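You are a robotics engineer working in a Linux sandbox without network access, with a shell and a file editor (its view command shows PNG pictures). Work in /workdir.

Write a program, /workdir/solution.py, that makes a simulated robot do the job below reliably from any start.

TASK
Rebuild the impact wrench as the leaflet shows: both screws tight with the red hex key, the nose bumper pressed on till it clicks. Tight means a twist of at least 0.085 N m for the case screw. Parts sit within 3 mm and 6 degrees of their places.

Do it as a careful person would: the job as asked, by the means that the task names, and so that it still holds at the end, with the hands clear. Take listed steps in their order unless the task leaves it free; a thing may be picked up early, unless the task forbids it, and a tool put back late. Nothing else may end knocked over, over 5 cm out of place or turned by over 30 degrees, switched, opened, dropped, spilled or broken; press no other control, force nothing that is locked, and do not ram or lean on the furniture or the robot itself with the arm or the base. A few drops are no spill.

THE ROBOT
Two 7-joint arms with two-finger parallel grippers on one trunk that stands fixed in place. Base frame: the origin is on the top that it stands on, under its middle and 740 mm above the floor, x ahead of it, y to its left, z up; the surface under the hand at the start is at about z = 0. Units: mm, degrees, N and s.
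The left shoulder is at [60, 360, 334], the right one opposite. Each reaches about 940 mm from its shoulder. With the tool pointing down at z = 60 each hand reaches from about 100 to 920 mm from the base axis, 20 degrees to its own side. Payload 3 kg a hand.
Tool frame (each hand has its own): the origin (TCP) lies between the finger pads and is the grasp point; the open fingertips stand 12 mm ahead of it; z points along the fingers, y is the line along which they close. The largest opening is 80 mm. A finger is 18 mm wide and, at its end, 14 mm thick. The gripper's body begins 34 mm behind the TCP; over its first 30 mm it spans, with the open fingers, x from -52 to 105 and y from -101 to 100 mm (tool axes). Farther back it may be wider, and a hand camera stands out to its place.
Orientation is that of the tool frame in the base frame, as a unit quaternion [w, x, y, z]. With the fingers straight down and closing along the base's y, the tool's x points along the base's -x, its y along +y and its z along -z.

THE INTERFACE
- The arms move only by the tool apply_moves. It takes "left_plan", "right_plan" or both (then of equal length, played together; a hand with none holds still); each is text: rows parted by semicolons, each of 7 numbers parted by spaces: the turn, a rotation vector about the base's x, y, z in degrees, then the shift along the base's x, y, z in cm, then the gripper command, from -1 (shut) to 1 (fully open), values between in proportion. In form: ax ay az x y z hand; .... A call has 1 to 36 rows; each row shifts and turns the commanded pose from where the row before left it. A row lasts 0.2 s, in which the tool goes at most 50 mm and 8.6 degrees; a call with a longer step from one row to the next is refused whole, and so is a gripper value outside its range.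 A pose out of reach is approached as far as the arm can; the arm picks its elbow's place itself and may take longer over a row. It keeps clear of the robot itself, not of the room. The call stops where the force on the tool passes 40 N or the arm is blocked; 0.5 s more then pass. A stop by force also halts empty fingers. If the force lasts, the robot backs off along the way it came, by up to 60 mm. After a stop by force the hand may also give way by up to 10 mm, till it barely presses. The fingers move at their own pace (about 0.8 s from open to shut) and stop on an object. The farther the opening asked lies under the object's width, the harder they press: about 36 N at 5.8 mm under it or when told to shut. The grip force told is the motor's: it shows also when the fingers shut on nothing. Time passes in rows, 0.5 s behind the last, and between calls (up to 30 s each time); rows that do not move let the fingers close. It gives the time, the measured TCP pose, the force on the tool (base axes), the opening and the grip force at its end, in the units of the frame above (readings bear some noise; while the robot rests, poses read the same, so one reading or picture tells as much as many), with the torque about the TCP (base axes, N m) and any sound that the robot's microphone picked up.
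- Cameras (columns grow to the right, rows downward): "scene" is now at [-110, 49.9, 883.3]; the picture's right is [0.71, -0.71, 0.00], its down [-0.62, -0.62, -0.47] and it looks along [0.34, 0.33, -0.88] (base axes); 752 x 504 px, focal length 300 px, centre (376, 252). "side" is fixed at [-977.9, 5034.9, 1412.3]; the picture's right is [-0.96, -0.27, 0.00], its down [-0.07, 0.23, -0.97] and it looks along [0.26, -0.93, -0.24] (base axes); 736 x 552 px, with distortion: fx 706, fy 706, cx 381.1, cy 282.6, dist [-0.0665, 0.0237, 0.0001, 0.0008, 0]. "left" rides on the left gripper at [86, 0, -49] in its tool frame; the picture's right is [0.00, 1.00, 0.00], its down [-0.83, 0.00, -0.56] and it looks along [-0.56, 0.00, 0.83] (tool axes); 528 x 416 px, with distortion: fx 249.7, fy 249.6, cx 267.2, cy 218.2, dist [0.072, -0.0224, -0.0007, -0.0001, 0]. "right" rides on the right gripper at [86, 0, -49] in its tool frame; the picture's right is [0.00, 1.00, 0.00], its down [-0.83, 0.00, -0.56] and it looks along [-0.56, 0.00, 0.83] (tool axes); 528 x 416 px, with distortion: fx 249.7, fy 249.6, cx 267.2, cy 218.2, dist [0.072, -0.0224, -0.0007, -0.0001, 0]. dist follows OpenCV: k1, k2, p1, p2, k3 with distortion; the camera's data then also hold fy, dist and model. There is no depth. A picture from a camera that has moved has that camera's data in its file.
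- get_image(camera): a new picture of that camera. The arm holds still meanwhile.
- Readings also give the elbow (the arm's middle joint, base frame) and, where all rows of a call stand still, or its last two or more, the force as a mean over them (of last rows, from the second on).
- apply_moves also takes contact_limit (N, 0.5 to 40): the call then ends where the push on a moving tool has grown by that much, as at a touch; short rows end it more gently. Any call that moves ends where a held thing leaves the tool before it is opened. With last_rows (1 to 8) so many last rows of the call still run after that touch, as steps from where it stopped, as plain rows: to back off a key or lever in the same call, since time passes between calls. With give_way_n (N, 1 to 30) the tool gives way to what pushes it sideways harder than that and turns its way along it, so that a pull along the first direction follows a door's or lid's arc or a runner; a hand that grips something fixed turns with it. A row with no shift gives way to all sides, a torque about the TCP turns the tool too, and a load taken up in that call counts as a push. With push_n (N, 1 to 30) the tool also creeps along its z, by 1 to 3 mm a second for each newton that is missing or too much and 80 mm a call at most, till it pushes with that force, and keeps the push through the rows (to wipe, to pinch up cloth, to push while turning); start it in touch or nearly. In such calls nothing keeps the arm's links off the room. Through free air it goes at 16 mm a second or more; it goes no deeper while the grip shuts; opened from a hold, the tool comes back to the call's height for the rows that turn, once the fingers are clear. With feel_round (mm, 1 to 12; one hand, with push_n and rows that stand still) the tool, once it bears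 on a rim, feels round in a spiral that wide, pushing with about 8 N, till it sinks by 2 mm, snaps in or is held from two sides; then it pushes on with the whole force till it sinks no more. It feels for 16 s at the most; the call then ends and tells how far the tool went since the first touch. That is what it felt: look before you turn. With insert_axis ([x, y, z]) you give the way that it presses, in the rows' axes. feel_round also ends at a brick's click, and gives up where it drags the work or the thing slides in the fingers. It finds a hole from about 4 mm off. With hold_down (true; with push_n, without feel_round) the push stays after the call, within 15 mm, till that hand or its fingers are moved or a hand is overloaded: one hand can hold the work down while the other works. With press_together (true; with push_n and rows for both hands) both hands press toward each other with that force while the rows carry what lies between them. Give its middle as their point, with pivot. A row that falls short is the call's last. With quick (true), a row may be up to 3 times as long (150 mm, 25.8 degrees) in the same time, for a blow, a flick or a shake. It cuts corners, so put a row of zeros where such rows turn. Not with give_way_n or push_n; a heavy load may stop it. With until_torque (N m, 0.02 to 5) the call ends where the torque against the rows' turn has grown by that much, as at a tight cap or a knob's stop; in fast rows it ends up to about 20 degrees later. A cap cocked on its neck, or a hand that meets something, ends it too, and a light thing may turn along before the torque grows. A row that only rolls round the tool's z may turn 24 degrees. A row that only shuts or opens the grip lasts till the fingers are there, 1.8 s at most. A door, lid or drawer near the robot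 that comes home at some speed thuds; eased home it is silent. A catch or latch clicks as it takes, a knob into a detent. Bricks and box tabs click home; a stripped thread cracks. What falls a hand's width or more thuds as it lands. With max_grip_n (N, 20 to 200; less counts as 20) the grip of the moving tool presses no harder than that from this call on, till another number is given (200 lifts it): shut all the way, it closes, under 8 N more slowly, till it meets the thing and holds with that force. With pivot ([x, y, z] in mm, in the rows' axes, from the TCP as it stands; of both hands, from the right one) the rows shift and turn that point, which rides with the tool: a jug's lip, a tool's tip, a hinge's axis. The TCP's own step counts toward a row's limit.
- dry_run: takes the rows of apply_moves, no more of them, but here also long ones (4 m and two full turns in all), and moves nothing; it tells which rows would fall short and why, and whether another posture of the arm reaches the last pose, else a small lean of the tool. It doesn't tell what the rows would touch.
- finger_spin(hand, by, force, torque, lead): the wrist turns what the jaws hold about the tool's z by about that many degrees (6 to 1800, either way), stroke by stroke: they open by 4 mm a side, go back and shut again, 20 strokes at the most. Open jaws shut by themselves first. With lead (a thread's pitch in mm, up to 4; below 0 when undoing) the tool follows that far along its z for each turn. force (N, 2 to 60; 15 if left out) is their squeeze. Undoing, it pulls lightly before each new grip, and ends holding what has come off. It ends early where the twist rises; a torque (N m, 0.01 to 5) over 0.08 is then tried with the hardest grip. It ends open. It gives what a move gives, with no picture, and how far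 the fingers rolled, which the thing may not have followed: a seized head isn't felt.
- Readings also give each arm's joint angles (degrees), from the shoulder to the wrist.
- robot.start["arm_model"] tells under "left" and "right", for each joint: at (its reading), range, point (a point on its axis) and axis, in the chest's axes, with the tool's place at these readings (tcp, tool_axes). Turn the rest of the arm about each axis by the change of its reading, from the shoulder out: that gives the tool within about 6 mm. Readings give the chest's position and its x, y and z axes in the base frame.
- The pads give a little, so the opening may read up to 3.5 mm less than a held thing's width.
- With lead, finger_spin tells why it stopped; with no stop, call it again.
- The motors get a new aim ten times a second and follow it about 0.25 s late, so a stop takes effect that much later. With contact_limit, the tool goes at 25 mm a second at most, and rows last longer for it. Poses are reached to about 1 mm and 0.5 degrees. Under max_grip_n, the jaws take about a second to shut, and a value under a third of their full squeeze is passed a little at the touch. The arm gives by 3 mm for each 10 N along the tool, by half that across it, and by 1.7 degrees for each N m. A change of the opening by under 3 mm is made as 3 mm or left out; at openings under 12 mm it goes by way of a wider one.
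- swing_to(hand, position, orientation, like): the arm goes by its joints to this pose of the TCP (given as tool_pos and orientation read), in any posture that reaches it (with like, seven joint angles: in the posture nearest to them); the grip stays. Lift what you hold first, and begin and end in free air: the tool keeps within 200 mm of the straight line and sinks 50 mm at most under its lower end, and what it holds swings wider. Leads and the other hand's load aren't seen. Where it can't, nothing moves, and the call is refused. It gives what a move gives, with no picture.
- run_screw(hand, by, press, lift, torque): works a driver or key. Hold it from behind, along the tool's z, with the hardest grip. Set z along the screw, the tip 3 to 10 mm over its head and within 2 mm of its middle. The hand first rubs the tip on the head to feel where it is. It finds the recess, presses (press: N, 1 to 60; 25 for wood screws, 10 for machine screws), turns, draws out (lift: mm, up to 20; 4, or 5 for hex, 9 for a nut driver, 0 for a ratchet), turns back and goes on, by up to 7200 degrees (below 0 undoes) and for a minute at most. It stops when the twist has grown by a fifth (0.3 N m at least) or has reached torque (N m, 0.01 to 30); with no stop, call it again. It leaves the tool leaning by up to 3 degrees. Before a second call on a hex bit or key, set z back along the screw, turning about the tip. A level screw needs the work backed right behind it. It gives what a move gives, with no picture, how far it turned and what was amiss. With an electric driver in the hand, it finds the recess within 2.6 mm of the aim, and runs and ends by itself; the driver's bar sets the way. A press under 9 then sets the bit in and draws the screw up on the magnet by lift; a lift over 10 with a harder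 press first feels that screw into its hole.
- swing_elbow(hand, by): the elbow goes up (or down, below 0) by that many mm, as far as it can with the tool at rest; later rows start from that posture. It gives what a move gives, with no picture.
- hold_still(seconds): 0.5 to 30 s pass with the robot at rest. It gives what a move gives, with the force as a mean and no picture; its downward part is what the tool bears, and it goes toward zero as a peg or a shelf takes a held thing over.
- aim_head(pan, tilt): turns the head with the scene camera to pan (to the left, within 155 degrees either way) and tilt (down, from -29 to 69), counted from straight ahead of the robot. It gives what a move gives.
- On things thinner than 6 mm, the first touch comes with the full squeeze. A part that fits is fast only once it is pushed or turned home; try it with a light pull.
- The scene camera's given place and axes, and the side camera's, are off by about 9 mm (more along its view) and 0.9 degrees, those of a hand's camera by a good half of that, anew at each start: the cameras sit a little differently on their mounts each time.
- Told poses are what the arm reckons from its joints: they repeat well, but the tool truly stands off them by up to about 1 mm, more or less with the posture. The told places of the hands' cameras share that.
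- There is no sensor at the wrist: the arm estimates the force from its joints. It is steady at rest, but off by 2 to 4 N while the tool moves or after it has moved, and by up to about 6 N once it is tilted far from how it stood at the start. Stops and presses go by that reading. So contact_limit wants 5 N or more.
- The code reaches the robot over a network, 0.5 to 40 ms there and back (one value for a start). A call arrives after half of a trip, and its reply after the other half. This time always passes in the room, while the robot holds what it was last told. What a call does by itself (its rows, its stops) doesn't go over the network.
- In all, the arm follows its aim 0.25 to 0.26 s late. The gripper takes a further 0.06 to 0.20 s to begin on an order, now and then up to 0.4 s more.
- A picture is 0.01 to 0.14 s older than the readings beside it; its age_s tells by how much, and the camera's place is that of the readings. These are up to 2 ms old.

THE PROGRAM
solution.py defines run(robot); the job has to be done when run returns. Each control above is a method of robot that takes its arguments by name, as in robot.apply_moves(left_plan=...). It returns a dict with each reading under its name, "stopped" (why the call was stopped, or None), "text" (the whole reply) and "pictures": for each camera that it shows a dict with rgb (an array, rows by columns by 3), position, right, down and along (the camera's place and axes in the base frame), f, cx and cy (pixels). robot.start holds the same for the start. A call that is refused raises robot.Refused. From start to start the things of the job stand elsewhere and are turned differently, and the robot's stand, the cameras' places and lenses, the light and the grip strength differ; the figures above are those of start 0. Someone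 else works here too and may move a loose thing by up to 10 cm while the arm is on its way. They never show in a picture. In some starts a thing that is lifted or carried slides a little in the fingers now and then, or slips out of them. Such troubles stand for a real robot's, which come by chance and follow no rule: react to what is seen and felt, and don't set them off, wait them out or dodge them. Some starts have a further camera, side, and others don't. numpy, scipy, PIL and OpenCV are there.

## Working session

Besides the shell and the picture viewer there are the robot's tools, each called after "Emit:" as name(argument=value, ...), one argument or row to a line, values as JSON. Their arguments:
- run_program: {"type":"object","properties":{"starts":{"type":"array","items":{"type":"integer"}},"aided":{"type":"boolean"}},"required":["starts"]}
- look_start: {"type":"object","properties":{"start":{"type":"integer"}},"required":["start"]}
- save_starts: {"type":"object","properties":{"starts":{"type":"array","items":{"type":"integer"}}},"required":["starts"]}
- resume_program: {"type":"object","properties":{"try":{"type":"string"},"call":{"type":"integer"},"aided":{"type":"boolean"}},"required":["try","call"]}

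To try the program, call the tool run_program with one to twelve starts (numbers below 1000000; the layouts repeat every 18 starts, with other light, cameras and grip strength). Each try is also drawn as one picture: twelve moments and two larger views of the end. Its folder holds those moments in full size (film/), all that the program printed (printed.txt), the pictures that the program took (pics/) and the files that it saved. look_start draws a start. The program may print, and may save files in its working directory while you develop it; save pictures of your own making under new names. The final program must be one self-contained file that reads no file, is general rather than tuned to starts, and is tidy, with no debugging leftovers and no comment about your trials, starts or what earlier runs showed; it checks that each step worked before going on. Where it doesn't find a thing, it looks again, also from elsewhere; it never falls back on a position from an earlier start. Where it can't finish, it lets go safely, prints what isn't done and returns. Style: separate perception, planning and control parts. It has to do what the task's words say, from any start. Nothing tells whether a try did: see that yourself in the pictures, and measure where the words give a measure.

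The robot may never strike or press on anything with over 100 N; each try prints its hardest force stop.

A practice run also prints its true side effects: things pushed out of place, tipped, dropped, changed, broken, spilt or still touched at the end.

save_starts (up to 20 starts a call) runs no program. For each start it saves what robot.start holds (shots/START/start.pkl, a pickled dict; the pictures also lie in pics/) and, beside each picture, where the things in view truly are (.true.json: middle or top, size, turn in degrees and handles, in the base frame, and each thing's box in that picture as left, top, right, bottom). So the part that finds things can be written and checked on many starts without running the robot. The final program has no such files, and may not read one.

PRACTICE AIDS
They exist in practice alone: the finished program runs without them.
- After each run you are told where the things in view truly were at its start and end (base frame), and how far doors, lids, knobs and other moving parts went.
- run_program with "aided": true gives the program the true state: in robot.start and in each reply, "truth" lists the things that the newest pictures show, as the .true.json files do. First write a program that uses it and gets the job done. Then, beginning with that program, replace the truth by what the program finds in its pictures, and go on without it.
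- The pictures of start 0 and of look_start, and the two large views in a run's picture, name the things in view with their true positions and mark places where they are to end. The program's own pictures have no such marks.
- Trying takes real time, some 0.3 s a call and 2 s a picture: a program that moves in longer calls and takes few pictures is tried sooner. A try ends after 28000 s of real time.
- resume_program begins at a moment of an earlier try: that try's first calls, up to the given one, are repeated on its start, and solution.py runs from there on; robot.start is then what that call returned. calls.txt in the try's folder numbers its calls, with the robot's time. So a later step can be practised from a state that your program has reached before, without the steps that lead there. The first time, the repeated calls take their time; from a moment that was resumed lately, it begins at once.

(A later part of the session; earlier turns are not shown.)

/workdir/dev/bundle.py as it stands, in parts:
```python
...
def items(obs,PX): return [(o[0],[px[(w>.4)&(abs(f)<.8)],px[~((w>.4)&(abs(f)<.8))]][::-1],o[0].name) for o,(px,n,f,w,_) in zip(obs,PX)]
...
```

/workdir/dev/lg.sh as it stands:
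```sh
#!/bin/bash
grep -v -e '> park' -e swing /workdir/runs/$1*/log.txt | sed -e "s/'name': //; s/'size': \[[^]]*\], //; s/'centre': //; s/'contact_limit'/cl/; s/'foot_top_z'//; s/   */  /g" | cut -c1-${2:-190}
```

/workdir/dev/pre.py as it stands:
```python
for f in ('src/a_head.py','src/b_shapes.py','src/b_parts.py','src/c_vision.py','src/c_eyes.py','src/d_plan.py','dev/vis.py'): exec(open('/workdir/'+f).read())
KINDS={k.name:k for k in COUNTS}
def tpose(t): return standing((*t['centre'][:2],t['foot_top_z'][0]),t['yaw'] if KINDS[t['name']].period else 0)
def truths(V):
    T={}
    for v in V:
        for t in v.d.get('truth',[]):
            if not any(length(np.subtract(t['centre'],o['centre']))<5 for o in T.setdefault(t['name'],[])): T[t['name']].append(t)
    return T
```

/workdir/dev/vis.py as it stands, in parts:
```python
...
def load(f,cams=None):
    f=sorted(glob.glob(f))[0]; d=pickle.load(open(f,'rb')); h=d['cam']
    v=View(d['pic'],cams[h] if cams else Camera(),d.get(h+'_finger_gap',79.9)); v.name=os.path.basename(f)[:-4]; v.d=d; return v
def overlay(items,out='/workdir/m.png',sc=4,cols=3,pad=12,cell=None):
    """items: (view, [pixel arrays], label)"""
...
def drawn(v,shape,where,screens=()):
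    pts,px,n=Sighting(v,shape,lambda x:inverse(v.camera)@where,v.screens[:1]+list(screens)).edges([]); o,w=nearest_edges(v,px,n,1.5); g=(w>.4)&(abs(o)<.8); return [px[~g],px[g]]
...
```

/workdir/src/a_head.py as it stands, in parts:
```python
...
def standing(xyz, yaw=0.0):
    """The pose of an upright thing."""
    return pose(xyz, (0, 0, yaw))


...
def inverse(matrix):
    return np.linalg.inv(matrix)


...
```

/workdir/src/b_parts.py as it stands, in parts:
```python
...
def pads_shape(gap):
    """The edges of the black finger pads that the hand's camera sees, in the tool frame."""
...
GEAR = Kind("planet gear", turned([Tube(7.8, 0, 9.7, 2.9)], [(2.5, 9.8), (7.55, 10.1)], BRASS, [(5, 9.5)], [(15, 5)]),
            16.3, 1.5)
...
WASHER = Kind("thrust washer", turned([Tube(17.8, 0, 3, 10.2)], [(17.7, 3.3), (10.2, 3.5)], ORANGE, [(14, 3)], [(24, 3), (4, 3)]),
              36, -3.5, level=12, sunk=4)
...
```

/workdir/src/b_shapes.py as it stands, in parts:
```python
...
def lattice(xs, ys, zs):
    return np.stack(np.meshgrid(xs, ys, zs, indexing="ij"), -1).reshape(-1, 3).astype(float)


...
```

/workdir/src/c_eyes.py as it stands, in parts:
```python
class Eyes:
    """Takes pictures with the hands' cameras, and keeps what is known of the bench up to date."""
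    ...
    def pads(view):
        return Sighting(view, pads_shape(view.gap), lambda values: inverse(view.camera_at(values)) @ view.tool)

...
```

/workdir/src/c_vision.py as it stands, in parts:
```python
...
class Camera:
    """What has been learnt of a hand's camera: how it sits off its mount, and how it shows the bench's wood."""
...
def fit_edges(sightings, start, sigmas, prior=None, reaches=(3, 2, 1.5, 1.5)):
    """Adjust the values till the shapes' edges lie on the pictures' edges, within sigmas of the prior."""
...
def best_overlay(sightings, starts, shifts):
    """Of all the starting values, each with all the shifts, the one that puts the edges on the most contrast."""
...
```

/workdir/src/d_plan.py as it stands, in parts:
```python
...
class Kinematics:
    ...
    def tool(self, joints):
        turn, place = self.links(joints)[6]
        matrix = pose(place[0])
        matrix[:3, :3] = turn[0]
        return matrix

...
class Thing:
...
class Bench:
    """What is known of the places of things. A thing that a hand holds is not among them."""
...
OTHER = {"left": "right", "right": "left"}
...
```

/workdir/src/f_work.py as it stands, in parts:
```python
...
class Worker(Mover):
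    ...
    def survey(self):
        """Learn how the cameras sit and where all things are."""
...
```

```bash
cd /workdir; bash dev/lg.sh 027_start38 170 | awk '$1>790' | grep -v -e '> aim' -e '< aim' -e '> find' -e '< find' -e '< take' -e '< grasp' -e 'let_go' -e bring| cut -c1-150 | head -170
```

```text
 799.0  #505 apply l <222.7 -183.5 144.1 y-44.8 t0.2> F [-0.7  0.5 -0.3] gap 26.0  
 799.0  measure case screw m0.56 [ 0.1  0.9 -0.  0.  -0.  0. ] err[-0.5 -0.  -0.1] yaw-0 tilt0
 800.2  #507 apply l <221.8 -183.0 118.7 y-45.3 t0.1> F [-0.2  0.8 -0.8] gap 26.0  
 800.2  measure case screw m0.61 [ 0.4  0.1 -0.  -0.  -0.  0. ] err[-0.1  0.1 -0.1] yaw-0 tilt0
 802.4  #510 apply l <222.9 -182.7 78.2 y-45.3 t0.1> F [-1.3  0.9  0.7] gap 26.0 {cl: 8}  
 803.8  #511 apply l <222.8 -183.0 79.5 y-45.3 t0.1> F [-0.4  1.3  1.4] gap 8.8  
 805.5  #512 apply l <222.6 -183.3 134.2 y-45.3 t0.2> F [-0.5  0.2 -2.2] gap 8.8  
 806.9  #514 apply l <222.4 -183.3 195.2 y-45.3 t0.1> F [ 0.4  0.5 -0.9] gap 8.8  
 806.9  > insert left seat<283.2 -39.7 69.0 y-90.5 t0.0>
 809.1  grip m0.81 [-0.3 -0.1  0.1  0.2 -0.7  0. ] err[-0.1  0.1  0.4] yaw0 tilt0
 809.1  measure hammer case m0.55 [ 0.3 -0.2  0.  -0.  0.  0.1] err[-0.1  0.1 -0.5] yaw1 tilt0
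 811.3  #518 apply l <283.5 -36.6 209.1 y-90.8 t0.7> F [-0.1  1.3  0.3] gap 8.8  
 811.3  grip m0.80 [-0.1 -0.  0.2 -0.  -0.4  0. ] err[-0.6 -1.3  0.4] yaw0 tilt1
 811.3  measure hammer case m0.58 [ 0.3 -0.6  0.  0.  -0.  0.2] err[-0.  -0.3 -0.5] yaw1 tilt0
 812.1  #520 apply l <284.2 -37.1 208.0 y-90.3 t1.1> F [0.9 1.5 0.4] gap 8.8  
 819.5  #521 apply l <283.9 -37.2 160.2 y-90.3 t1.1> F [-0.2 -0.6  1.8] gap 8.8 {cl: 6}  stopped in row 34 (left hand): TOUCH
 825.9  #522 apply l <285.0 -38.8 145.4 y-90.3 t1.1> F [-0.2  0.3  3.2] gap 8.5 {'push_n': 10, 'feel_round': 3}  the left tool went since the first to
 825.9  < insert <283.2 -39.7 69.0 y-45.3 t0.0>
 827.0  #523 apply l <285.0 -38.7 145.3 y-90.3 t1.1> F [-0.5  0.8  2.5] gap 18.5  
 828.0  #524 apply l <284.7 -38.5 160.3 y-90.3 t1.1> F [-0.6  1.1 -1. ] gap 18.5  
 829.1  #526 apply l <284.7 -38.0 216.9 y-90.4 t1.0> F [ 0.3  1.  -1.1] gap 18.5  
 829.1  > seated left case screw <283.2 -39.7 69.0 y-45.3 t0.0>
 829.1  measure case screw m0.69 [ 0.7 -0.8  0.2  0.8  0.6  0. ] err[-0.7 -0.  0.1] yaw0 tilt0
 829.1  < seated <283.9 -40.5 69.0 y-45.3 t0.0>
 829.1  > fit case screw seat<284.0 42.3 69.0 y-90.5 t0.0>
 829.1  > take screw<224.7 -234.7 4.0 y0.0 t0.0> seat<284.0 42.3 69.0 y-90.5 t0.0>
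 829.1  > grasp screw<224.7 -234.7 4.0 y0.0 t0.0> Reach(left <224.7 -231.7 79.0 y-90.0 t0.0> hover65 c31 q[ 75.  25.  -1. 113.  1.  41. -16.])
 832.4  #529 apply l <224.9 -231.2 143.5 y-90.1 t0.3> F [-1.5  0.2  0.2] gap 25.5  
 832.4  measure case screw m0.63 [ 0.3 -0.2 -0.  -0.  0.  0. ] err[-0.  0.1 -0.1] yaw-0 tilt0
 833.5  #531 apply l <224.9 -232.6 119.3 y-90.1 t0.3> F [0.6 1.8 1.3] gap 25.5  
 833.5  measure case screw m0.62 [-0.2  0.  -0.  -0.  0.  0. ] err[-0.2  0.1 -0.1] yaw-0 tilt0
 836.0  #534 apply l <224.9 -232.5 79.3 y-90.1 t0.3> F [-0.7 -1.4  0.7] gap 25.5 {cl: 8}  
 837.4  #535 apply l <224.9 -232.5 79.2 y-90.1 t0.3> F [-0.7 -1.4  0.7] gap 9.0  
 839.1  #536 apply l <224.1 -232.9 134.1 y-90.1 t0.3> F [-1.  0.  -0.8] gap 9.0  
 840.5  #538 apply l <224.5 -233.1 195.3 y-90.1 t0.3> F [-0.3  0.8 -1.8] gap 9.0  
 840.5  > insert left seat<284.0 42.3 69.0 y-90.5 t0.0>
 843.7  grip m0.62 [-0.4 -0.3  0.1  0.  -0.6  0. ] err[-0.6 -0.4  0. ] yaw0 tilt0
 843.7  measure hammer case m0.57 [ 1.9 -0.4 -0.  -0.  -0.  0.5] err[ 0.5 -0.1 -0.5] yaw-0 tilt0
 845.8  #543 apply l <285.4 45.3 208.8 y-90.0 t0.8> F [-0.7 -0.4  1.2] gap 9.0  
 845.8  grip m0.67 [ 0.  -0.  -0.  -0.  0.1  0. ] err[-0.6 -0.4 -0. ] yaw-0 tilt1
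 845.8  measure hammer case m0.63 [ 1.8 -0.4  0.  -0.  0.  0.4] err[ 0.4 -0.1 -0.5] yaw-0 tilt0
 846.7  #545 apply l <285.6 44.1 207.4 y-90.0 t0.8> F [-0.7  0.7  2. ] gap 9.0  
 854.4  #546 apply l <285.3 44.3 153.4 y-90.0 t0.8> F [-1.5  1.9 -0.8] gap 9.0 {cl: 6}  
 856.4  #547 apply l <284.8 44.3 144.8 y-90.0 t0.8> F [0.8 0.2 2.3] gap 9.0 {cl: 6}  stopped in row 7 (left hand): TOUCH
 856.4  < insert <284.0 42.3 69.0 y-0.5 t0.0>
 857.6  #548 apply l <285.9 44.0 144.8 y-90.0 t0.8> F [ 0.4 -0.2  1.3] gap 18.0  
 858.5  #549 apply l <285.7 44.5 160.2 y-90.0 t0.8> F [-0.4  1.3 -0.8] gap 18.0  
 859.7  #551 apply l <285.5 44.5 216.9 y-90.0 t0.8> F [-1.6 -0.1 -1.1] gap 18.0  
 859.7  > seated left case screw <284.0 42.3 69.0 y-0.5 t0.0>
 859.7  measure case screw m0.55 [ 0.4  0.5 -0.2 -0.5  0.3  0. ] err[-0.4  2.2 -0.3] yaw-0 tilt0
 859.7  < seated <284.4 42.8 69.0 y-0.5 t0.0>
 859.7  > tighten 1
 859.7  > take key<225.6 -309.2 4.0 y-0.1 t0.0> seat<283.2 -39.7 141.0 y-90.5 t0.0>
 859.7  > grasp key<225.6 -309.2 4.0 y-0.1 t0.0> Reach(left <225.6 -309.2 114.0 y179.9 t0.0> hover65 c13 q[  68.  34.  10.  93.  -7.  53. -100.])
 863.7  #554 apply l <225.3 -309.1 179.6 y-179.9 t0.3> F [0.3 1.2 2. ] gap 31.0  
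 863.7  measure red hex key m0.75 [ 0.8 -1.  0.  0.  0.  0.1] err[ 1.3 -0.2 -0.8] yaw0 tilt0
 864.8  #556 apply l <226.7 -310.6 153.5 y-179.9 t0.3> F [-0.7  1.6  0.2] gap 31.0  
 864.8  measure red hex key m0.79 [-0.7  0.2  0.  -0.  0.  0. ] err[ 0.6 -0.  -0.8] yaw0 tilt0
 867.1  #559 apply l <226.0 -310.0 113.6 y180.0 t0.2> F [0.9 0.1 1.3] gap 31.0 {cl: 8}  
 868.5  #560 apply l <226.0 -310.0 113.4 y180.0 t0.3> F [0.9 0.1 1.3] gap 15.0  
 870.2  #561 apply l <226.3 -309.7 168.3 y-179.9 t0.3> F [ 0.4  1.8 -1.2] gap 15.0  
 871.6  #563 apply l <225.9 -310.1 229.7 y180.0 t0.2> F [-0.2 -0.3 -0.6] gap 15.0  
 874.0  grip m0.57 [ 0.6 -0.1  0.1 -0.4 -0.9  0.2] err[ 0.3  0.4 -0.5] yaw0 tilt0
 874.0  measure hammer case m0.56 [ 1.4  0.1 -0.  0.  0.  -0.3] err[-0.  0.5 -0.5] yaw-1 tilt0
 875.9  #567 apply l <284.4 -39.8 256.6 y-90.8 t0.5> F [-2.2 -0.3 -0.2] gap 15.0  
 875.9  grip m0.54 [ 0.  -0.  0.  -0.1 -0.3 -0.3] err[ 0.7  0.2 -0.6] yaw0 tilt1
 875.9  measure hammer case m0.55 [ 1.7 -0.4 -0.  0.  0.  -0.1] err[ 0.3 -0.1 -0.5] yaw-1 tilt0
 876.9  #569 apply l <285.6 -40.0 254.2 y-90.4 t0.9> F [-0.6 -0.3 -0.8] gap 15.0  
 939.6  #570 run_s l <283.4 -36.3 250.2 y-96.6 t0.2> F [-0.3 -1.  0.1] gap 15.0 {'by': 4000, 'press': 10, 'lift': 5, 'torque': 0.15}  turned: 0.0 | st
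 940.8  #571 apply l <283.4 -35.9 258.7 y-96.6 t0.3> F [-0.7  0.7 -0.8] gap 15.0  
 940.8  grip m0.59 [ 0.1  0.  -0.3  0.3  0.4  0.2] err[ 0.1 -0.1 -0.2] yaw0 tilt1
 940.8  measure hammer case m0.51 [ 1.5 -0.6 -0.  0.  0.  0.8] err[ 0.1 -0.3 -0.5] yaw0 tilt0
 941.7  #573 apply l <285.4 -41.0 256.9 y-89.7 t0.4> F [1.9 2.7 0.9] gap 15.0  
 941.7  grip m0.50 [ 0.1 -0.1 -0.  0.1  0.3 -0.2] err[-0.1  0.4  0.1] yaw0 tilt1
 941.7  measure hammer case m0.51 [ 1.5 -0.6 -0.  -0.  0.  0.4] err[ 0.1 -0.3 -0.5] yaw-0 tilt0
 942.7  #575 apply l <285.5 -41.1 253.9 y-89.7 t0.4> F [1.3 1.9 1. ] gap 15.0  
 997.1  #576 run_s l <285.6 -42.7 250.6 y129.9 t1.9> F [-0.2  1.4 -1.4] gap 15.0 {'by': 4000, 'press': 10, 'lift': 5, 'torque': 0.15}  turned: 371.0
 998.0  #577 apply l <285.6 -42.6 259.4 y129.9 t1.8> F [-0.5  0.1 -0.8] gap 15.0  
 998.0  grip m0.63 [-0.3  0.2 -0.2  0.4  1.  0. ] err[ 0.4  0.  -1.3] yaw0 tilt0
 998.0  measure hammer case m0.59 [ 1.9 -0.9  0.  0.  -0.  1.3] err[ 0.5 -0.6 -0.5] yaw1 tilt0
1002.3  #579 apply l <286.0 -40.7 255.1 y-89.0 t0.8> F [ 0.9  1.  -1.5] gap 15.0  
1002.3  grip m0.56 [ 0.2 -0.1 -0.2 -0.  -0.  0. ] err[-0.2 -0.1 -1.1] yaw-0 tilt1
1002.3  measure hammer case m0.53 [ 1.4 -0.3 -0.  0.  0.  0.9] err[-0.  0.  -0.5] yaw0 tilt0
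1003.2  #581 apply l <285.9 -40.7 254.0 y-89.3 t0.8> F [1.  1.9 0.6] gap 15.0  
1065.6  #582 run_s l <284.6 -41.5 250.1 y126.1 t2.1> F [-0.1  0.  -2.4] gap 15.0 {'by': 4000, 'press': 10, 'lift': 5, 'torque': 0.15}  turned: 71.0
1066.5  #583 apply l <284.6 -42.1 258.3 y126.1 t2.0> F [-0.4  0.2 -2.7] gap 15.0  
1066.5  grip m0.61 [ 0.2  0.  -0.3 -0.2  0.6 -0. ] err[ 0.  -1.  -0.6] yaw0 tilt1
1066.5  measure hammer case m0.45 [ 1.7 -0.6 -0.  0.  0.  -1.1] err[ 0.3 -0.2 -0.5] yaw-2 tilt0
1070.8  #585 apply l <283.9 -41.4 256.0 y-91.6 t1.3> F [ 0.4  0.7 -1.1] gap 15.0  
1070.8  grip m0.56 [ 0.1 -0.1 -0.2 -0.1 -0.1 -0.1] err[ 0.1  0.3 -0.7] yaw1 tilt1
1070.8  measure hammer case m0.53 [ 1.9 -0.5  0.  0.  0.  0.4] err[ 0.6 -0.2 -0.5] yaw-0 tilt0
1071.7  #587 apply l <285.8 -41.3 254.3 y-90.0 t1.3> F [-1.  2.1 -1.2] gap 15.0  
1118.8  #588 run_s l <285.5 -41.8 248.5 y143.9 t2.9> F [-0.7  0.3 -1.3] gap 15.0 {'by': 4000, 'press': 10, 'lift': 5, 'torque': 0.15}  turned: 609.0
1119.9  #589 apply l <285.1 -41.7 257.0 y143.9 t2.9> F [-0.3  1.  -1.9] gap 15.0  
1119.9  grip m0.63 [-0.4 -0.  0.1  0.2  0.5  0.2] err[-0.4 -0.2 -0.9] yaw-0 tilt0
1119.9  measure hammer case m0.56 [ 1.6 -0.8  0.  -0.  0.  1.4] err[ 0.3 -0.5 -0.5] yaw1 tilt0
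1123.8  #591 apply l <285.6 -40.9 255.0 y-89.0 t1.9> F [ 0.  0.5 -1.4] gap 15.0  
1123.8  grip m0.59 [ 0.3  0.  -0.3  0.  0.2 -0.1] err[ 0.2 -0.  -0.6] yaw0 tilt1
1123.8  measure hammer case m0.55 [ 1.6 -0.4  0.  0.  0.  0.8] err[ 0.2 -0.1 -0.5] yaw0 tilt0
1124.7  #593 apply l <285.5 -40.9 253.2 y-89.7 t1.9> F [0.3 1.  0.6] gap 15.0  
1176.2  #594 run_s l <285.6 -43.5 240.1 y-146.9 t3.0> F [-0.4  0.3  2.7] gap 15.0 {'by': 4000, 'press': 10, 'lift': 5, 'torque': 0.15}  turned: 292.0 
1177.7  #595 apply l <285.7 -43.1 256.4 y-146.9 t2.9> F [ 1.7  0.6 -1.2] gap 15.0  
1178.9  #597 apply l <285.6 -42.7 307.7 y-146.9 t2.9> F [-1.1  0.4  0. ] gap 15.0  
1178.9  > tighten -1
1182.0  grip m0.58 [-0.1 -0.  -0.5 -0.2  0.4  0. ] err[ 0.1 -0.1 -0.8] yaw0 tilt2
1182.0  measure hammer case m0.53 [ 0.9  0.6 -0.  -0.  -0.  0.5] err[-0.4  0.9 -0.5] yaw-0 tilt0
1183.9  #602 apply l <284.7 43.5 254.5 y-90.2 t2.8> F [ 0.  0.5 -0.3] gap 15.0  
1183.9  grip m0.56 [ 0.2  0.  -0.2 -0.  0.1 -0.1] err[ 0.6 -0.3 -0.2] yaw-0 tilt1
1183.9  measure hammer case m0.53 [ 1.7 -0.7 -0.  -0.  0.  0.6] err[ 0.4 -0.4 -0.5] yaw0 tilt0
1185.0  #604 apply l <285.3 41.0 252.4 y-89.6 t2.8> F [-0.2  0.  -0.1] gap 15.0  
1240.4  #605 run_s l <285.2 46.3 248.1 y87.4 t1.3> F [ 0.4  0.1 -1.7] gap 15.0 {'by': 4000, 'press': 10, 'lift': 5, 'torque': 0.15}  turned: 654.0
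1241.5  #606 apply l <284.9 46.3 257.1 y87.4 t1.3> F [ 0.6 -0.4  0. ] gap 15.0  
1241.5  grip m0.64 [-0.1  0.  -0.1  0.3  0.6  0.2] err[-0.4 -0.1 -0.6] yaw0 tilt3
1241.5  measure hammer case m0.48 [ 1.7 -1.  -0.  -0.  -0.  0.2] err[ 0.3 -0.7 -0.5] yaw-0 tilt0
1243.9  #608 apply l <284.2 43.5 256.2 y40.7 t1.7> F [ 0.4  1.3 -1. ] gap 15.0  left hand out of reach, approached as far as the arm can: row 7 (row 7
1243.9  grip m0.61 [ 0.1 -0.1 -0.1 -0.  0.1  0.1] err[-0.  -0.4 -0.6] yaw-0 tilt2
1243.9  measure hammer case m0.63 [ 2.  -0.9 -0.  -0.  0.  0.2] err[ 0.6 -0.5 -0.5] yaw-0 tilt0
1244.8  #610 apply l <283.7 43.9 256.3 y40.2 t1.7> F [-0.9  1.7 -0.7] gap 15.0  left hand out of reach, approached as far as the arm can: row 1 (row 1
1245.5  #611 apply l <282.6 43.8 257.0 y40.4 t1.7> F [-0.8  1.5 -1.1] gap 15.0  left hand out of reach, approached as far as the arm can: row 1 (row 1
1274.7  #612 run_s l <277.1 48.5 243.4 y106.8 t2.0> F [-0.9  1.1 -1.5] gap 15.0 {'by': 4000, 'press': 10, 'lift': 5, 'torque': 0.15}  turned: 93.0 | s
1276.1  #613 apply l <277.2 48.0 256.2 y106.8 t2.0> F [ 0.6  0.1 -1.3] gap 15.0  
1276.1  grip m0.66 [-0.1  0.1 -0.  0.  -0.5  0.1] err[ 0.5 -0.6 -0.5] yaw-0 tilt2
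1276.1  measure hammer case m0.52 [ 1.7 -0.8 -0.  -0.  -0.  0.2] err[ 0.4 -0.5 -0.5] yaw-0 tilt0
1281.1  #615 apply l <285.0 41.7 253.9 y-90.5 t2.7> F [2.  1.5 0.2] gap 15.0  
1281.1  grip m0.59 [ 0.1  0.  -0.2 -0.1  0.3 -0.3] err[-0.1  0.6 -1. ] yaw-0 tilt1
1281.1  measure hammer case m0.50 [ 1.7 -1.  -0.  -0.  -0.  0.9] err[ 0.3 -0.6 -0.5] yaw0 tilt0
1282.0  #617 apply l <285.4 40.5 251.9 y-89.6 t2.7> F [ 2.1  0.8 -0.3] gap 15.0  
1330.6  #618 run_s l <284.8 46.5 246.3 y88.1 t1.2> F [ 0.7  0.5 -0.1] gap 15.0 {'by': 4000, 'press': 10, 'lift': 5, 'torque': 0.15}  turned: 655.0
1331.8  #619 apply l <285.1 46.4 255.4 y88.1 t1.2> F [-0.2  1.1  0.3] gap 15.0  
1331.8  grip m0.64 [-0.1 -0.  0.  0.1  0.2  0. ] err[-0.  0.3 -0.2] yaw0 tilt3
1331.8  measure hammer case m0.48 [ 1.8 -0.7 -0.  -0.  -0.  0.3] err[ 0.5 -0.4 -0.5] yaw-0 tilt0
1334.1  #621 apply l <284.9 44.6 254.5 y41.1 t1.6> F [-1.  0.2  0.9] gap 15.0  left hand out of reach, approached as far as the arm can: row 7 (row 7:
1334.1  grip m0.57 [ 0.  -0.  -0.1  0.  0.2  0.1] err[-0.4 -0.3 -1. ] yaw-0 tilt3
1334.1  measure hammer case m0.62 [ 1.6 -0.2 -0.  -0.  -0.  -0.2] err[ 0.2  0.1 -0.5] yaw-1 tilt0
1335.0  #623 apply l <284.7 44.0 255.7 y40.6 t1.7> F [-1.3 -0.7 -0.2] gap 15.0  left hand out of reach, approached as far as the arm can: row 1 (row 1
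1335.7  #624 apply l <283.7 44.1 255.7 y40.6 t1.6> F [-1.  -0.8 -0.5] gap 15.0  left hand out of reach, approached as far as the arm can: row 1 (row 1
1398.3  #625 run_s l <281.1 43.4 243.7 y65.7 t1.5> F [-0.3 -0.5 -1.4] gap 15.0 {'by': 4000, 'press': 10, 'lift': 5, 'torque': 0.15}  turned: 0.0 | sto
1399.6  #626 apply l <280.9 42.7 256.2 y65.7 t1.5> F [ 1.  0.6 -0.3] gap 15.0  
1399.6  grip m0.68 [ 0.1  0.1 -0.2 -0.2 -0.  -0.1] err[ 0.2 -0.2 -1.1] yaw-0 tilt3
1399.6  measure hammer case m0.57 [ 1.9 -0.9 -0.  -0.  0.  0.4] err[ 0.5 -0.6 -0.5] yaw-0 tilt0
1404.3  #628 apply l <284.7 41.5 254.2 y-90.0 t3.3> F [ 0.9  1.8 -0.3] gap 15.0  
1404.3  grip m0.57 [ 0.3  0.  -0.1 -0.2 -0.2  0.2] err[ 0.4  0.3 -1.1] yaw-0 tilt1
1404.3  measure hammer case m0.53 [ 1.8 -0.6 -0.  -0.  0.  0.7] err[ 0.4 -0.3 -0.5] yaw0 tilt0
1405.2  #630 apply l <284.4 41.5 252.1 y-89.9 t3.3> F [2.1 1.5 0.7] gap 15.0  
1406.0  #631 apply l <284.4 41.4 252.0 y-89.9 t3.3> F [2.2 1.5 0.8] gap 15.0  
1438.3  #632 run_s l <284.9 46.2 238.8 y129.2 t2.5> F [ 0.2 -0.8  1.9] gap 15.0 {'by': 4000, 'press': 10, 'lift': 5, 'torque': 0.15}  turned: 314.0 | 
1439.8  #633 apply l <285.1 46.4 256.2 y129.2 t2.5> F [ 0.5  0.1 -1.6] gap 15.0  
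1441.0  #635 apply l <285.3 46.6 307.1 y129.2 t2.5> F [ 0.9  0.3 -3.2] gap 15.0  
1441.0  > put left seat<225.6 -310.0 4.0 y0.1 t0.0>
1441.0  > insert left seat<225.6 -310.0 4.0 y0.1 t0.0>
1443.6  grip m0.56 [-0.3 -0.  -0.  0.2  0.2 -0.2] err[-0.1 -0.7 -0.7] yaw0 tilt1
1445.2  #639 apply l <225.4 -310.4 160.2 y-179.7 t3.3> F [ 0.8 -0.8  1.5] gap 15.0  
1445.2  grip m0.63 [ 0.1  0.1 -0.1  0.2  0.1 -0.4] err[ 0.  -0.4 -0.9] yaw1 tilt1
1446.0  #641 apply l <225.1 -311.4 157.9 y179.8 t3.3> F [0.9 1.  0.2] gap 15.0  
1446.8  #642 apply l <224.3 -309.3 157.7 y179.8 t3.5> F [1.  1.2 1.6] gap 15.0  
1454.2  #643 apply l <223.8 -309.8 110.6 y179.7 t3.5> F [0.8 1.2 3.2] gap 15.0 {cl: 6}  stopped in row 34 (left hand): TOUCH
1454.2  < insert <225.6 -310.0 4.0 y0.1 t0.0>
1455.4  #644 apply l <224.2 -308.7 110.6 y179.7 t3.5> F [0.8 0.6 2.3] gap 23.0  
1456.3  #645 apply l <224.0 -309.0 125.1 y179.8 t3.5> F [ 0.7 -0.6  0.5] gap 23.0  
1457.3  #647 apply l <223.7 -309.0 155.7 y179.7 t3.4> F [1.  0.3 0.1] gap 23.0  
1457.3  measure red hex key m0.80 [ 0.1  0.6  0.  -0.  0.  -0.2] err[ 0.7 -0.5 -0.8] yaw-0 tilt0
1457.3  > press_bumper
1457.3  > take bumper<348.9 -282.7 -0.0 y0.0 t0.0> seat<283.6 1.3 149.0 y-90.5 t0.0>
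1457.3  > grasp bumper<348.9 -282.7 -0.0 y0.0 t0.0> Reach(left <348.9 -282.7 13.5 y-180.0 t0.0> hover119 c30 q[  67.  41.  -2.  89.  1.  50. -115.])
1462.0  #651 apply l <348.8 -282.3 131.8 y-180.0 t0.1> F [-0.9  1.6 -0.3] gap 59.0  
1462.0  measure nose bumper m0.67 [ 0.6 -0.9  0.  0.  -0.  -0. ] err[ 0.5  0.4 -0.2] yaw0 tilt0
1463.5  #653 apply l <349.7 -283.5 53.5 y-180.0 t0.1> F [-0.2  0.8  0.9] gap 59.0  
1463.5  measure nose bumper m0.61 [-0.4 -0.  0.  0.  0.  -0. ] err[ 0.1  0.4 -0.2] yaw0 tilt0
1465.9  #656 apply l <348.6 -284.6 13.7 y-180.0 t0.3> F [0.9 0.1 1.7] gap 59.0 {cl: 8}  
1466.7  #657 apply l <348.7 -283.6 13.9 y-180.0 t0.4> F [ 0.9 -0.4  0.9] gap 59.0  
```

```bash
cd /workdir; cat > dev/vis2.py <<'E'
def scene(f):
    """view, eyes with bench as logged"""
    E=Eyes(None,Bench()); v=load(f,E.cameras); d=v.d
    for s,(o,w) in d['cams'].items(): E.cameras[s].offset=o; E.cameras[s].wood=w
    E.bench.fixtures={globals()[n]:p for n,p in d['fixtures'].items()}; E.bench.things=[Thing(KINDS[n],p,f) for n,p,f in d['things']]
    class H: side=d['cam']; held=None; grip=None; gap=v.gap; pose=v.tool
    if H.side in d['held']: n,g,p=d['held'][H.side]; H.held=Thing(KINDS[n],p); H.grip=g
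    E.look=lambda h:v
    return v,E,H
def full(v): return np.array([[12,12],[515,403.]])
E
echo "exec(open('/workdir/dev/vis2.py').read())" >> dev/pre.py
cat > dev/t27.py <<'E'
exec(open('/workdir/dev/pre.py').read())
it=[]
F=sorted(glob.glob('/workdir/runs/027_start38/*survey.pkl'))[:8]; cams={s:Camera() for s in OTHER}; V=[load(f,cams) for f in F]
for s in OTHER:
    S=[v for v in V if v.d['cam']==s]; ticks=np.arange(-12,12.1,.8)
    st=best_overlay([Eyes.pads(S[0])],[(0,0,0,0,0,r) for r in (-1,0,1)],lattice(ticks,ticks,np.arange(-20,20)))
    f=fit_edges([Eyes.pads(v) for v in S],st,(5,5,8,.3,.3,.5),np.zeros(6),(4,3,2,1.5,1.5)); print(st,f); cams[s].offset=f.values
    S[0].screens=[]; it.append((S[0],drawn(S[0],pads_shape(S[0].gap),S[0].tool),s))
print(scene('/workdir/runs/027_start38/05*')[0].d['cams'])
v,E,H=scene('/workdir/runs/027_start37/0043*'); it.append((v,drawn(v,GEAR.shape,standing((318.5,37.5,0))),'gear'))
f=[f for f in sorted(glob.glob('/workdir/runs/027_start37/*.pkl')) if abs(pickle.load(open(f,'rb'))['time']-317.6)<.1][0]
v,E,H=scene(f); it.append((v,drawn(v,WASHER.shape,standing((289.4,-224,12)))+[full(v)],'washer'))
v,E,H=scene('/workdir/runs/027_start38/0418*'); it.append((v,drawn(v,WASHER.shape,v.tool@inverse(H.grip)),'washer'))
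overlay(it,cell=600,cols=3,pad=40)
E
python3 dev/t27.py
```

```text
[-3.2  5.6  6.   0.   0.   0. ] Fit(values=array([-2.81,  5.68,  6.16,  0.07, -0.06,  0.3 ]), spread=array([0.49, 0.38, 0.18, 0.26, 0.22, 0.11]), match=0.9451217896096765, count=328)
[12. -4. 11.  0.  0.  1.] Fit(values=array([11.04, -3.7 , 11.56,  0.05,  0.2 ,  0.48]), spread=array([0.62, 0.41, 0.26, 0.28, 0.26, 0.19]), match=0.36106543151188536, count=292)
{'left': (array([-2.72,  6.03,  6.03,  0.31, -0.11,  0.3 ]), array([0.16, 0.27, 4.88], dtype=float32)), 'right': (array([ 1.28, -1.75, 19.17,  0.21,  0.03,  0.33]), array([0.05, 0.21, 4.97], dtype=float32))}
```

View /workdir/m.png

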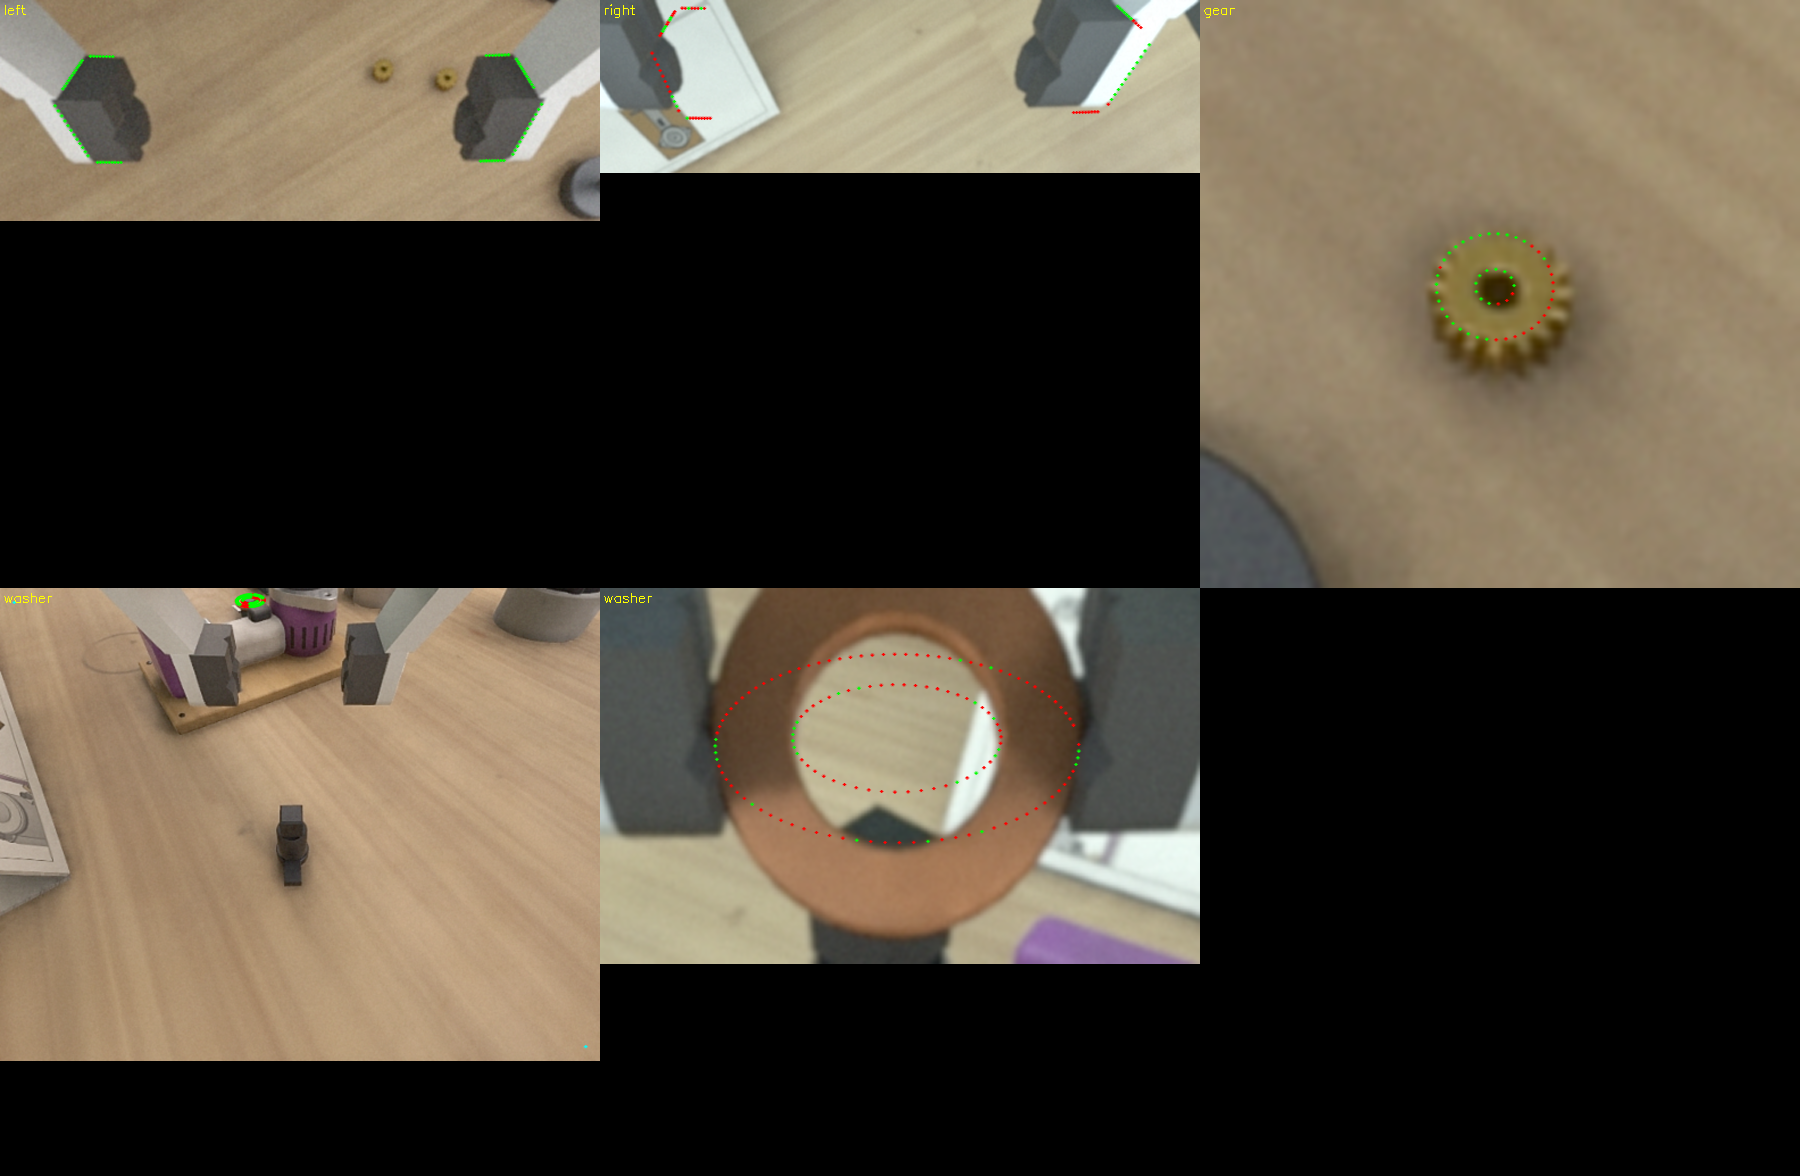

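```bash
cd /workdir; wc -l src/*.py dev/trace.py; cat dev/mk.sh; cat src/a_head.py src/b_shapes.py
```

```text
   99 src/a_head.py
  184 src/b_parts.py
  157 src/b_shapes.py
  141 src/c_eyes.py
  272 src/c_vision.py
  554 src/d_plan.py
  129 src/e_ctrl.py
  322 src/f_work.py
   90 dev/trace.py
 1948 total
#!/bin/bash
# mk.sh [extra...] : traced build
cd /workdir; cat src/a_head.py src/b_shapes.py src/b_parts.py src/c_vision.py src/c_eyes.py src/d_plan.py src/e_ctrl.py src/f_work.py dev/trace.py $(for e in "$@"; do echo dev/$e.py; done) > solution.py; python3 -c "import ast;ast.parse(open('solution.py').read())"
"""Rebuild the impact wrench on its jig, following the steps of the leaflet.

Lengths are mm, angles degrees and poses 4 x 4 matrices in the base frame.
The file has five parts: geometry, shapes, perception, planning and control.
"""
from dataclasses import dataclass, field, replace
from functools import cached_property

import cv2
import numpy as np
from scipy import ndimage
from scipy.spatial.transform import Rotation


class Trouble(Exception):
    """A step did not work out."""


    """A part is not where it was: it has slipped out of the fingers, or someone has moved it."""

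    def __init__(self, kind, place):
        super().__init__(f"the {kind.name} does not stay where it is meant to be")
        self.kind, self.place = kind, place


# =============================================================================
# Geometry
# =============================================================================

def pose(xyz=(0, 0, 0), turn=(0, 0, 0)):
    """The pose at xyz, turned by a rotation vector."""
    matrix = np.eye(4)
    matrix[:3, :3] = cv2.Rodrigues(np.radians(np.array(turn, float)))[0]
    matrix[:3, 3] = xyz
    return matrix


def standing(xyz, yaw=0.0):
    """The pose of an upright thing."""
    return pose(xyz, (0, 0, yaw))


def pointing_down(xyz, yaw=0.0):
    """The pose of a tool that points down, its camera looking toward the bearing yaw."""
    return standing(xyz, yaw) @ pose(turn=(0, 180, 0))


def shifted(matrix, by):
    return pose(by) @ matrix


def raised(matrix, by):
    return shifted(matrix, (0, 0, by))


def inverse(matrix):
    return np.linalg.inv(matrix)


def moved(matrix, points):
    return np.asarray(points, float) @ matrix[:3, :3].T + matrix[:3, 3]


def turn_between(start, end):
    """The rotation vector, about the base axes, that takes one pose to another."""
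    return Rotation.from_matrix(end[:3, :3] @ start[:3, :3].T).as_rotvec(degrees=True)


def way_between(start, end):
    """The turn and the shift that take one pose to another."""
    return np.r_[turn_between(start, end), end[:3, 3] - start[:3, 3]]


def yaw_of(matrix):
    """The turn about the vertical, for upright things and for tools that point down."""
    return float(np.degrees(np.arctan2(-matrix[0, 1], matrix[1, 1])))


def tilt_of(matrix):
    return float(np.degrees(np.arccos(np.clip(matrix[2, 2], -1, 1))))


def wrapped(angle, period=360.0):
    return (angle + period / 2) % period - period / 2


def length(vector):
    return np.linalg.norm(vector, axis=-1)


def apart(a, b):
    """The level distance between two poses."""
    return float(length(a[:2, 3] - b[:2, 3]))


def heading(angle):
    return np.array([np.cos(np.radians(angle)), np.sin(np.radians(angle)), 0.0])


# =============================================================================
# Shapes
# =============================================================================

SKIN = 0.3


@dataclass
class Tube:
    """An upright cylinder, solid or bored."""
    radius: float
    low: float
    high: float
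    bore: float = 0.0
    at: tuple = (0.0, 0.0)

    def blocks(self, points, rays):
        """Whether each ray, from its point to the eye, runs through this solid."""
        with np.errstate(divide="ignore", invalid="ignore"):
            ends = (np.array([[self.low + SKIN], [self.high - SKIN]]) - points[:, 2]) / rays[:, 2]
        first, last = np.clip(ends.min(0), 0, 1), np.clip(ends.max(0), 0, 1)
        start, run = points[:, :2] - self.at, rays[:, :2]
        closest = np.clip(-(start * run).sum(1) / np.maximum((run * run).sum(1), 1e-9), first, last)
        near, far_a, far_b = (length(start + run * t[:, None]) for t in (closest, first, last))
        return (last > first) & (near < self.radius - SKIN) & (np.maximum(far_a, far_b) > self.bore + SKIN * (self.bore > 0))

    def corners(self):
        ring = circle(self.radius, 0, self.at, count=20)[0]
        return np.r_[ring + (0, 0, self.low), ring + (0, 0, self.high)]

    def column(self, where):
        x, y, top = moved(where, (*self.at, self.high))
        return x, y, 0, 0, 0, self.radius, top


@dataclass
class Prism:
    """An upright convex prism; its outline runs counterclockwise."""
    outline: np.ndarray
    low: float
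    high: float

    def blocks(self, points, rays):
        sides = np.roll(self.outline, -1, 0) - self.outline
        normals = np.c_[sides[:, 1], -sides[:, 0], np.zeros(len(sides))] / length(sides)[:, None]
        limits = np.r_[(normals[:, :2] * self.outline).sum(1), self.high, -self.low] - SKIN
        normals = np.r_[normals, [[0, 0, 1], [0, 0, -1]]]
        rate = rays @ normals.T
        rate[np.abs(rate) < 1e-9] = 1e-9
        cross = (limits - points @ normals.T) / rate
        return np.where(rate < 0, cross, 0).max(1) < np.where(rate > 0, cross, 1).min(1)

    def corners(self):
        return np.concatenate([np.c_[self.outline, np.full(len(self.outline), z)] for z in (self.low, self.high)])

    def column(self, where):
        low, high = self.outline.min(0), self.outline.max(0)
        x, y, top = moved(where, (*(low + high) / 2, self.high))
        return x, y, yaw_of(where), *(high - low) / 2, 0, top


def rectangle(half_x, half_y, at=(0, 0)):
    return np.array([(1, -1), (1, 1), (-1, 1), (-1, -1)]) * (half_x, half_y) + np.array(at, float)


def circle(radius, z, at=(0, 0), arc=(0, 360), count=None):
    """Points and tangents along a level circle."""
    count = count or int(np.clip(np.radians(arc[1] - arc[0]) * radius / 1.2, 6, 90))
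    angles = np.radians(arc[0] + (np.arange(count) + 0.5) / count * (arc[1] - arc[0]))
    c, s, o = np.cos(angles), np.sin(angles), np.zeros(count)
    return np.c_[at[0] + radius * c, at[1] + radius * s, o + z], np.c_[-s, c, o]


def line(start, end, count=None):
    """Points and tangents along a straight edge, short of its ends."""
    start, run = np.array(start, float), np.subtract(end, start)
    count = count or int(np.clip(length(run) / 1.3, 2, 40))
    shares = (np.arange(count) + 0.8) / (count + 0.6)
    return start + shares[:, None] * run, np.tile(run / length(run), (count, 1))


def border(outline, z):
    return [line((*a, z), (*b, z)) for a, b in zip(outline, np.roll(outline, -1, 0))]


def uprights(outline, low, high):
    return [line((*corner, low), (*corner, high)) for corner in outline]


@dataclass(frozen=True)
class Paint:
    """A range of colours: redness, yellowness and lightness, as logarithms against the wood of the bench."""
    low: tuple
    high: tuple

    def likeness(self, colours):
        beyond = np.maximum(np.maximum(self.low - colours, colours - self.high), 0) / (0.04, 0.05, 0.18)
        return np.exp(-(beyond ** 2).sum(-1))


@dataclass
class Patch:
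    """Points of a shape that show in a paint, and points round them that do not."""
    paint: Paint
    inside: np.ndarray
    outside: np.ndarray


def rings(*circles, count=8):
    """Points on level circles (radius, z)."""
    return np.concatenate([circle(radius, z, count=count)[0] for radius, z in circles])


def lattice(xs, ys, zs):
    return np.stack(np.meshgrid(xs, ys, zs, indexing="ij"), -1).reshape(-1, 3).astype(float)


class Shape:
    """Solids that hide things, edges and flanks of tubes that show in a picture, and patches of colour.

    The colours are tried at each of the yaws, and then the edges at each of the turns from the best yaw.
    """

    def __init__(self, solids, edges=(), flanks=(), patches=(), yaws=(0,), turns=(0,)):
        self.solids, self.curves, self.flanks = list(solids), list(edges), list(flanks)
        self.patches, self.yaws, self.turns = patches, yaws, turns
        self.corners = np.concatenate([solid.corners() for solid in self.solids])
        self.reach = length(self.corners[:, :2]).max()

    def columns(self, where):
        """Upright columns that cover the shape at this pose."""
        if tilt_of(where) < 10:
            return [solid.column(where) for solid in self.solids]
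        corners = moved(where, self.corners)
        middle = corners[:, :2].mean(0)
        return [(*middle, 0, 0, 0, length(corners[:, :2] - middle).max(), corners[:, 2].max())]

    def hides(self, points, eye):
        hidden = np.zeros(len(points), bool)
        for solid in self.solids:
            hidden |= solid.blocks(points, eye - points)
        return hidden

    def edges(self, eye):
        """The points and tangents of the edges that can be seen from the eye."""
        curves = list(self.curves)
        for tube in self.flanks:
            toward = eye[:2] - tube.at
            spread = np.degrees(np.arccos(min(1.0, tube.radius / max(length(toward), 1e-6))))
            for side in (spread, -spread):
                foot = tube.at + tube.radius * heading(np.degrees(np.arctan2(toward[1], toward[0])) + side)[:2]
                curves.append(line((*foot, tube.low), (*foot, tube.high)))
        points, tangents = (np.concatenate(column) for column in zip(*curves))
        seen = ~self.hides(points, eye)
        return points[seen], tangents[seen]
```

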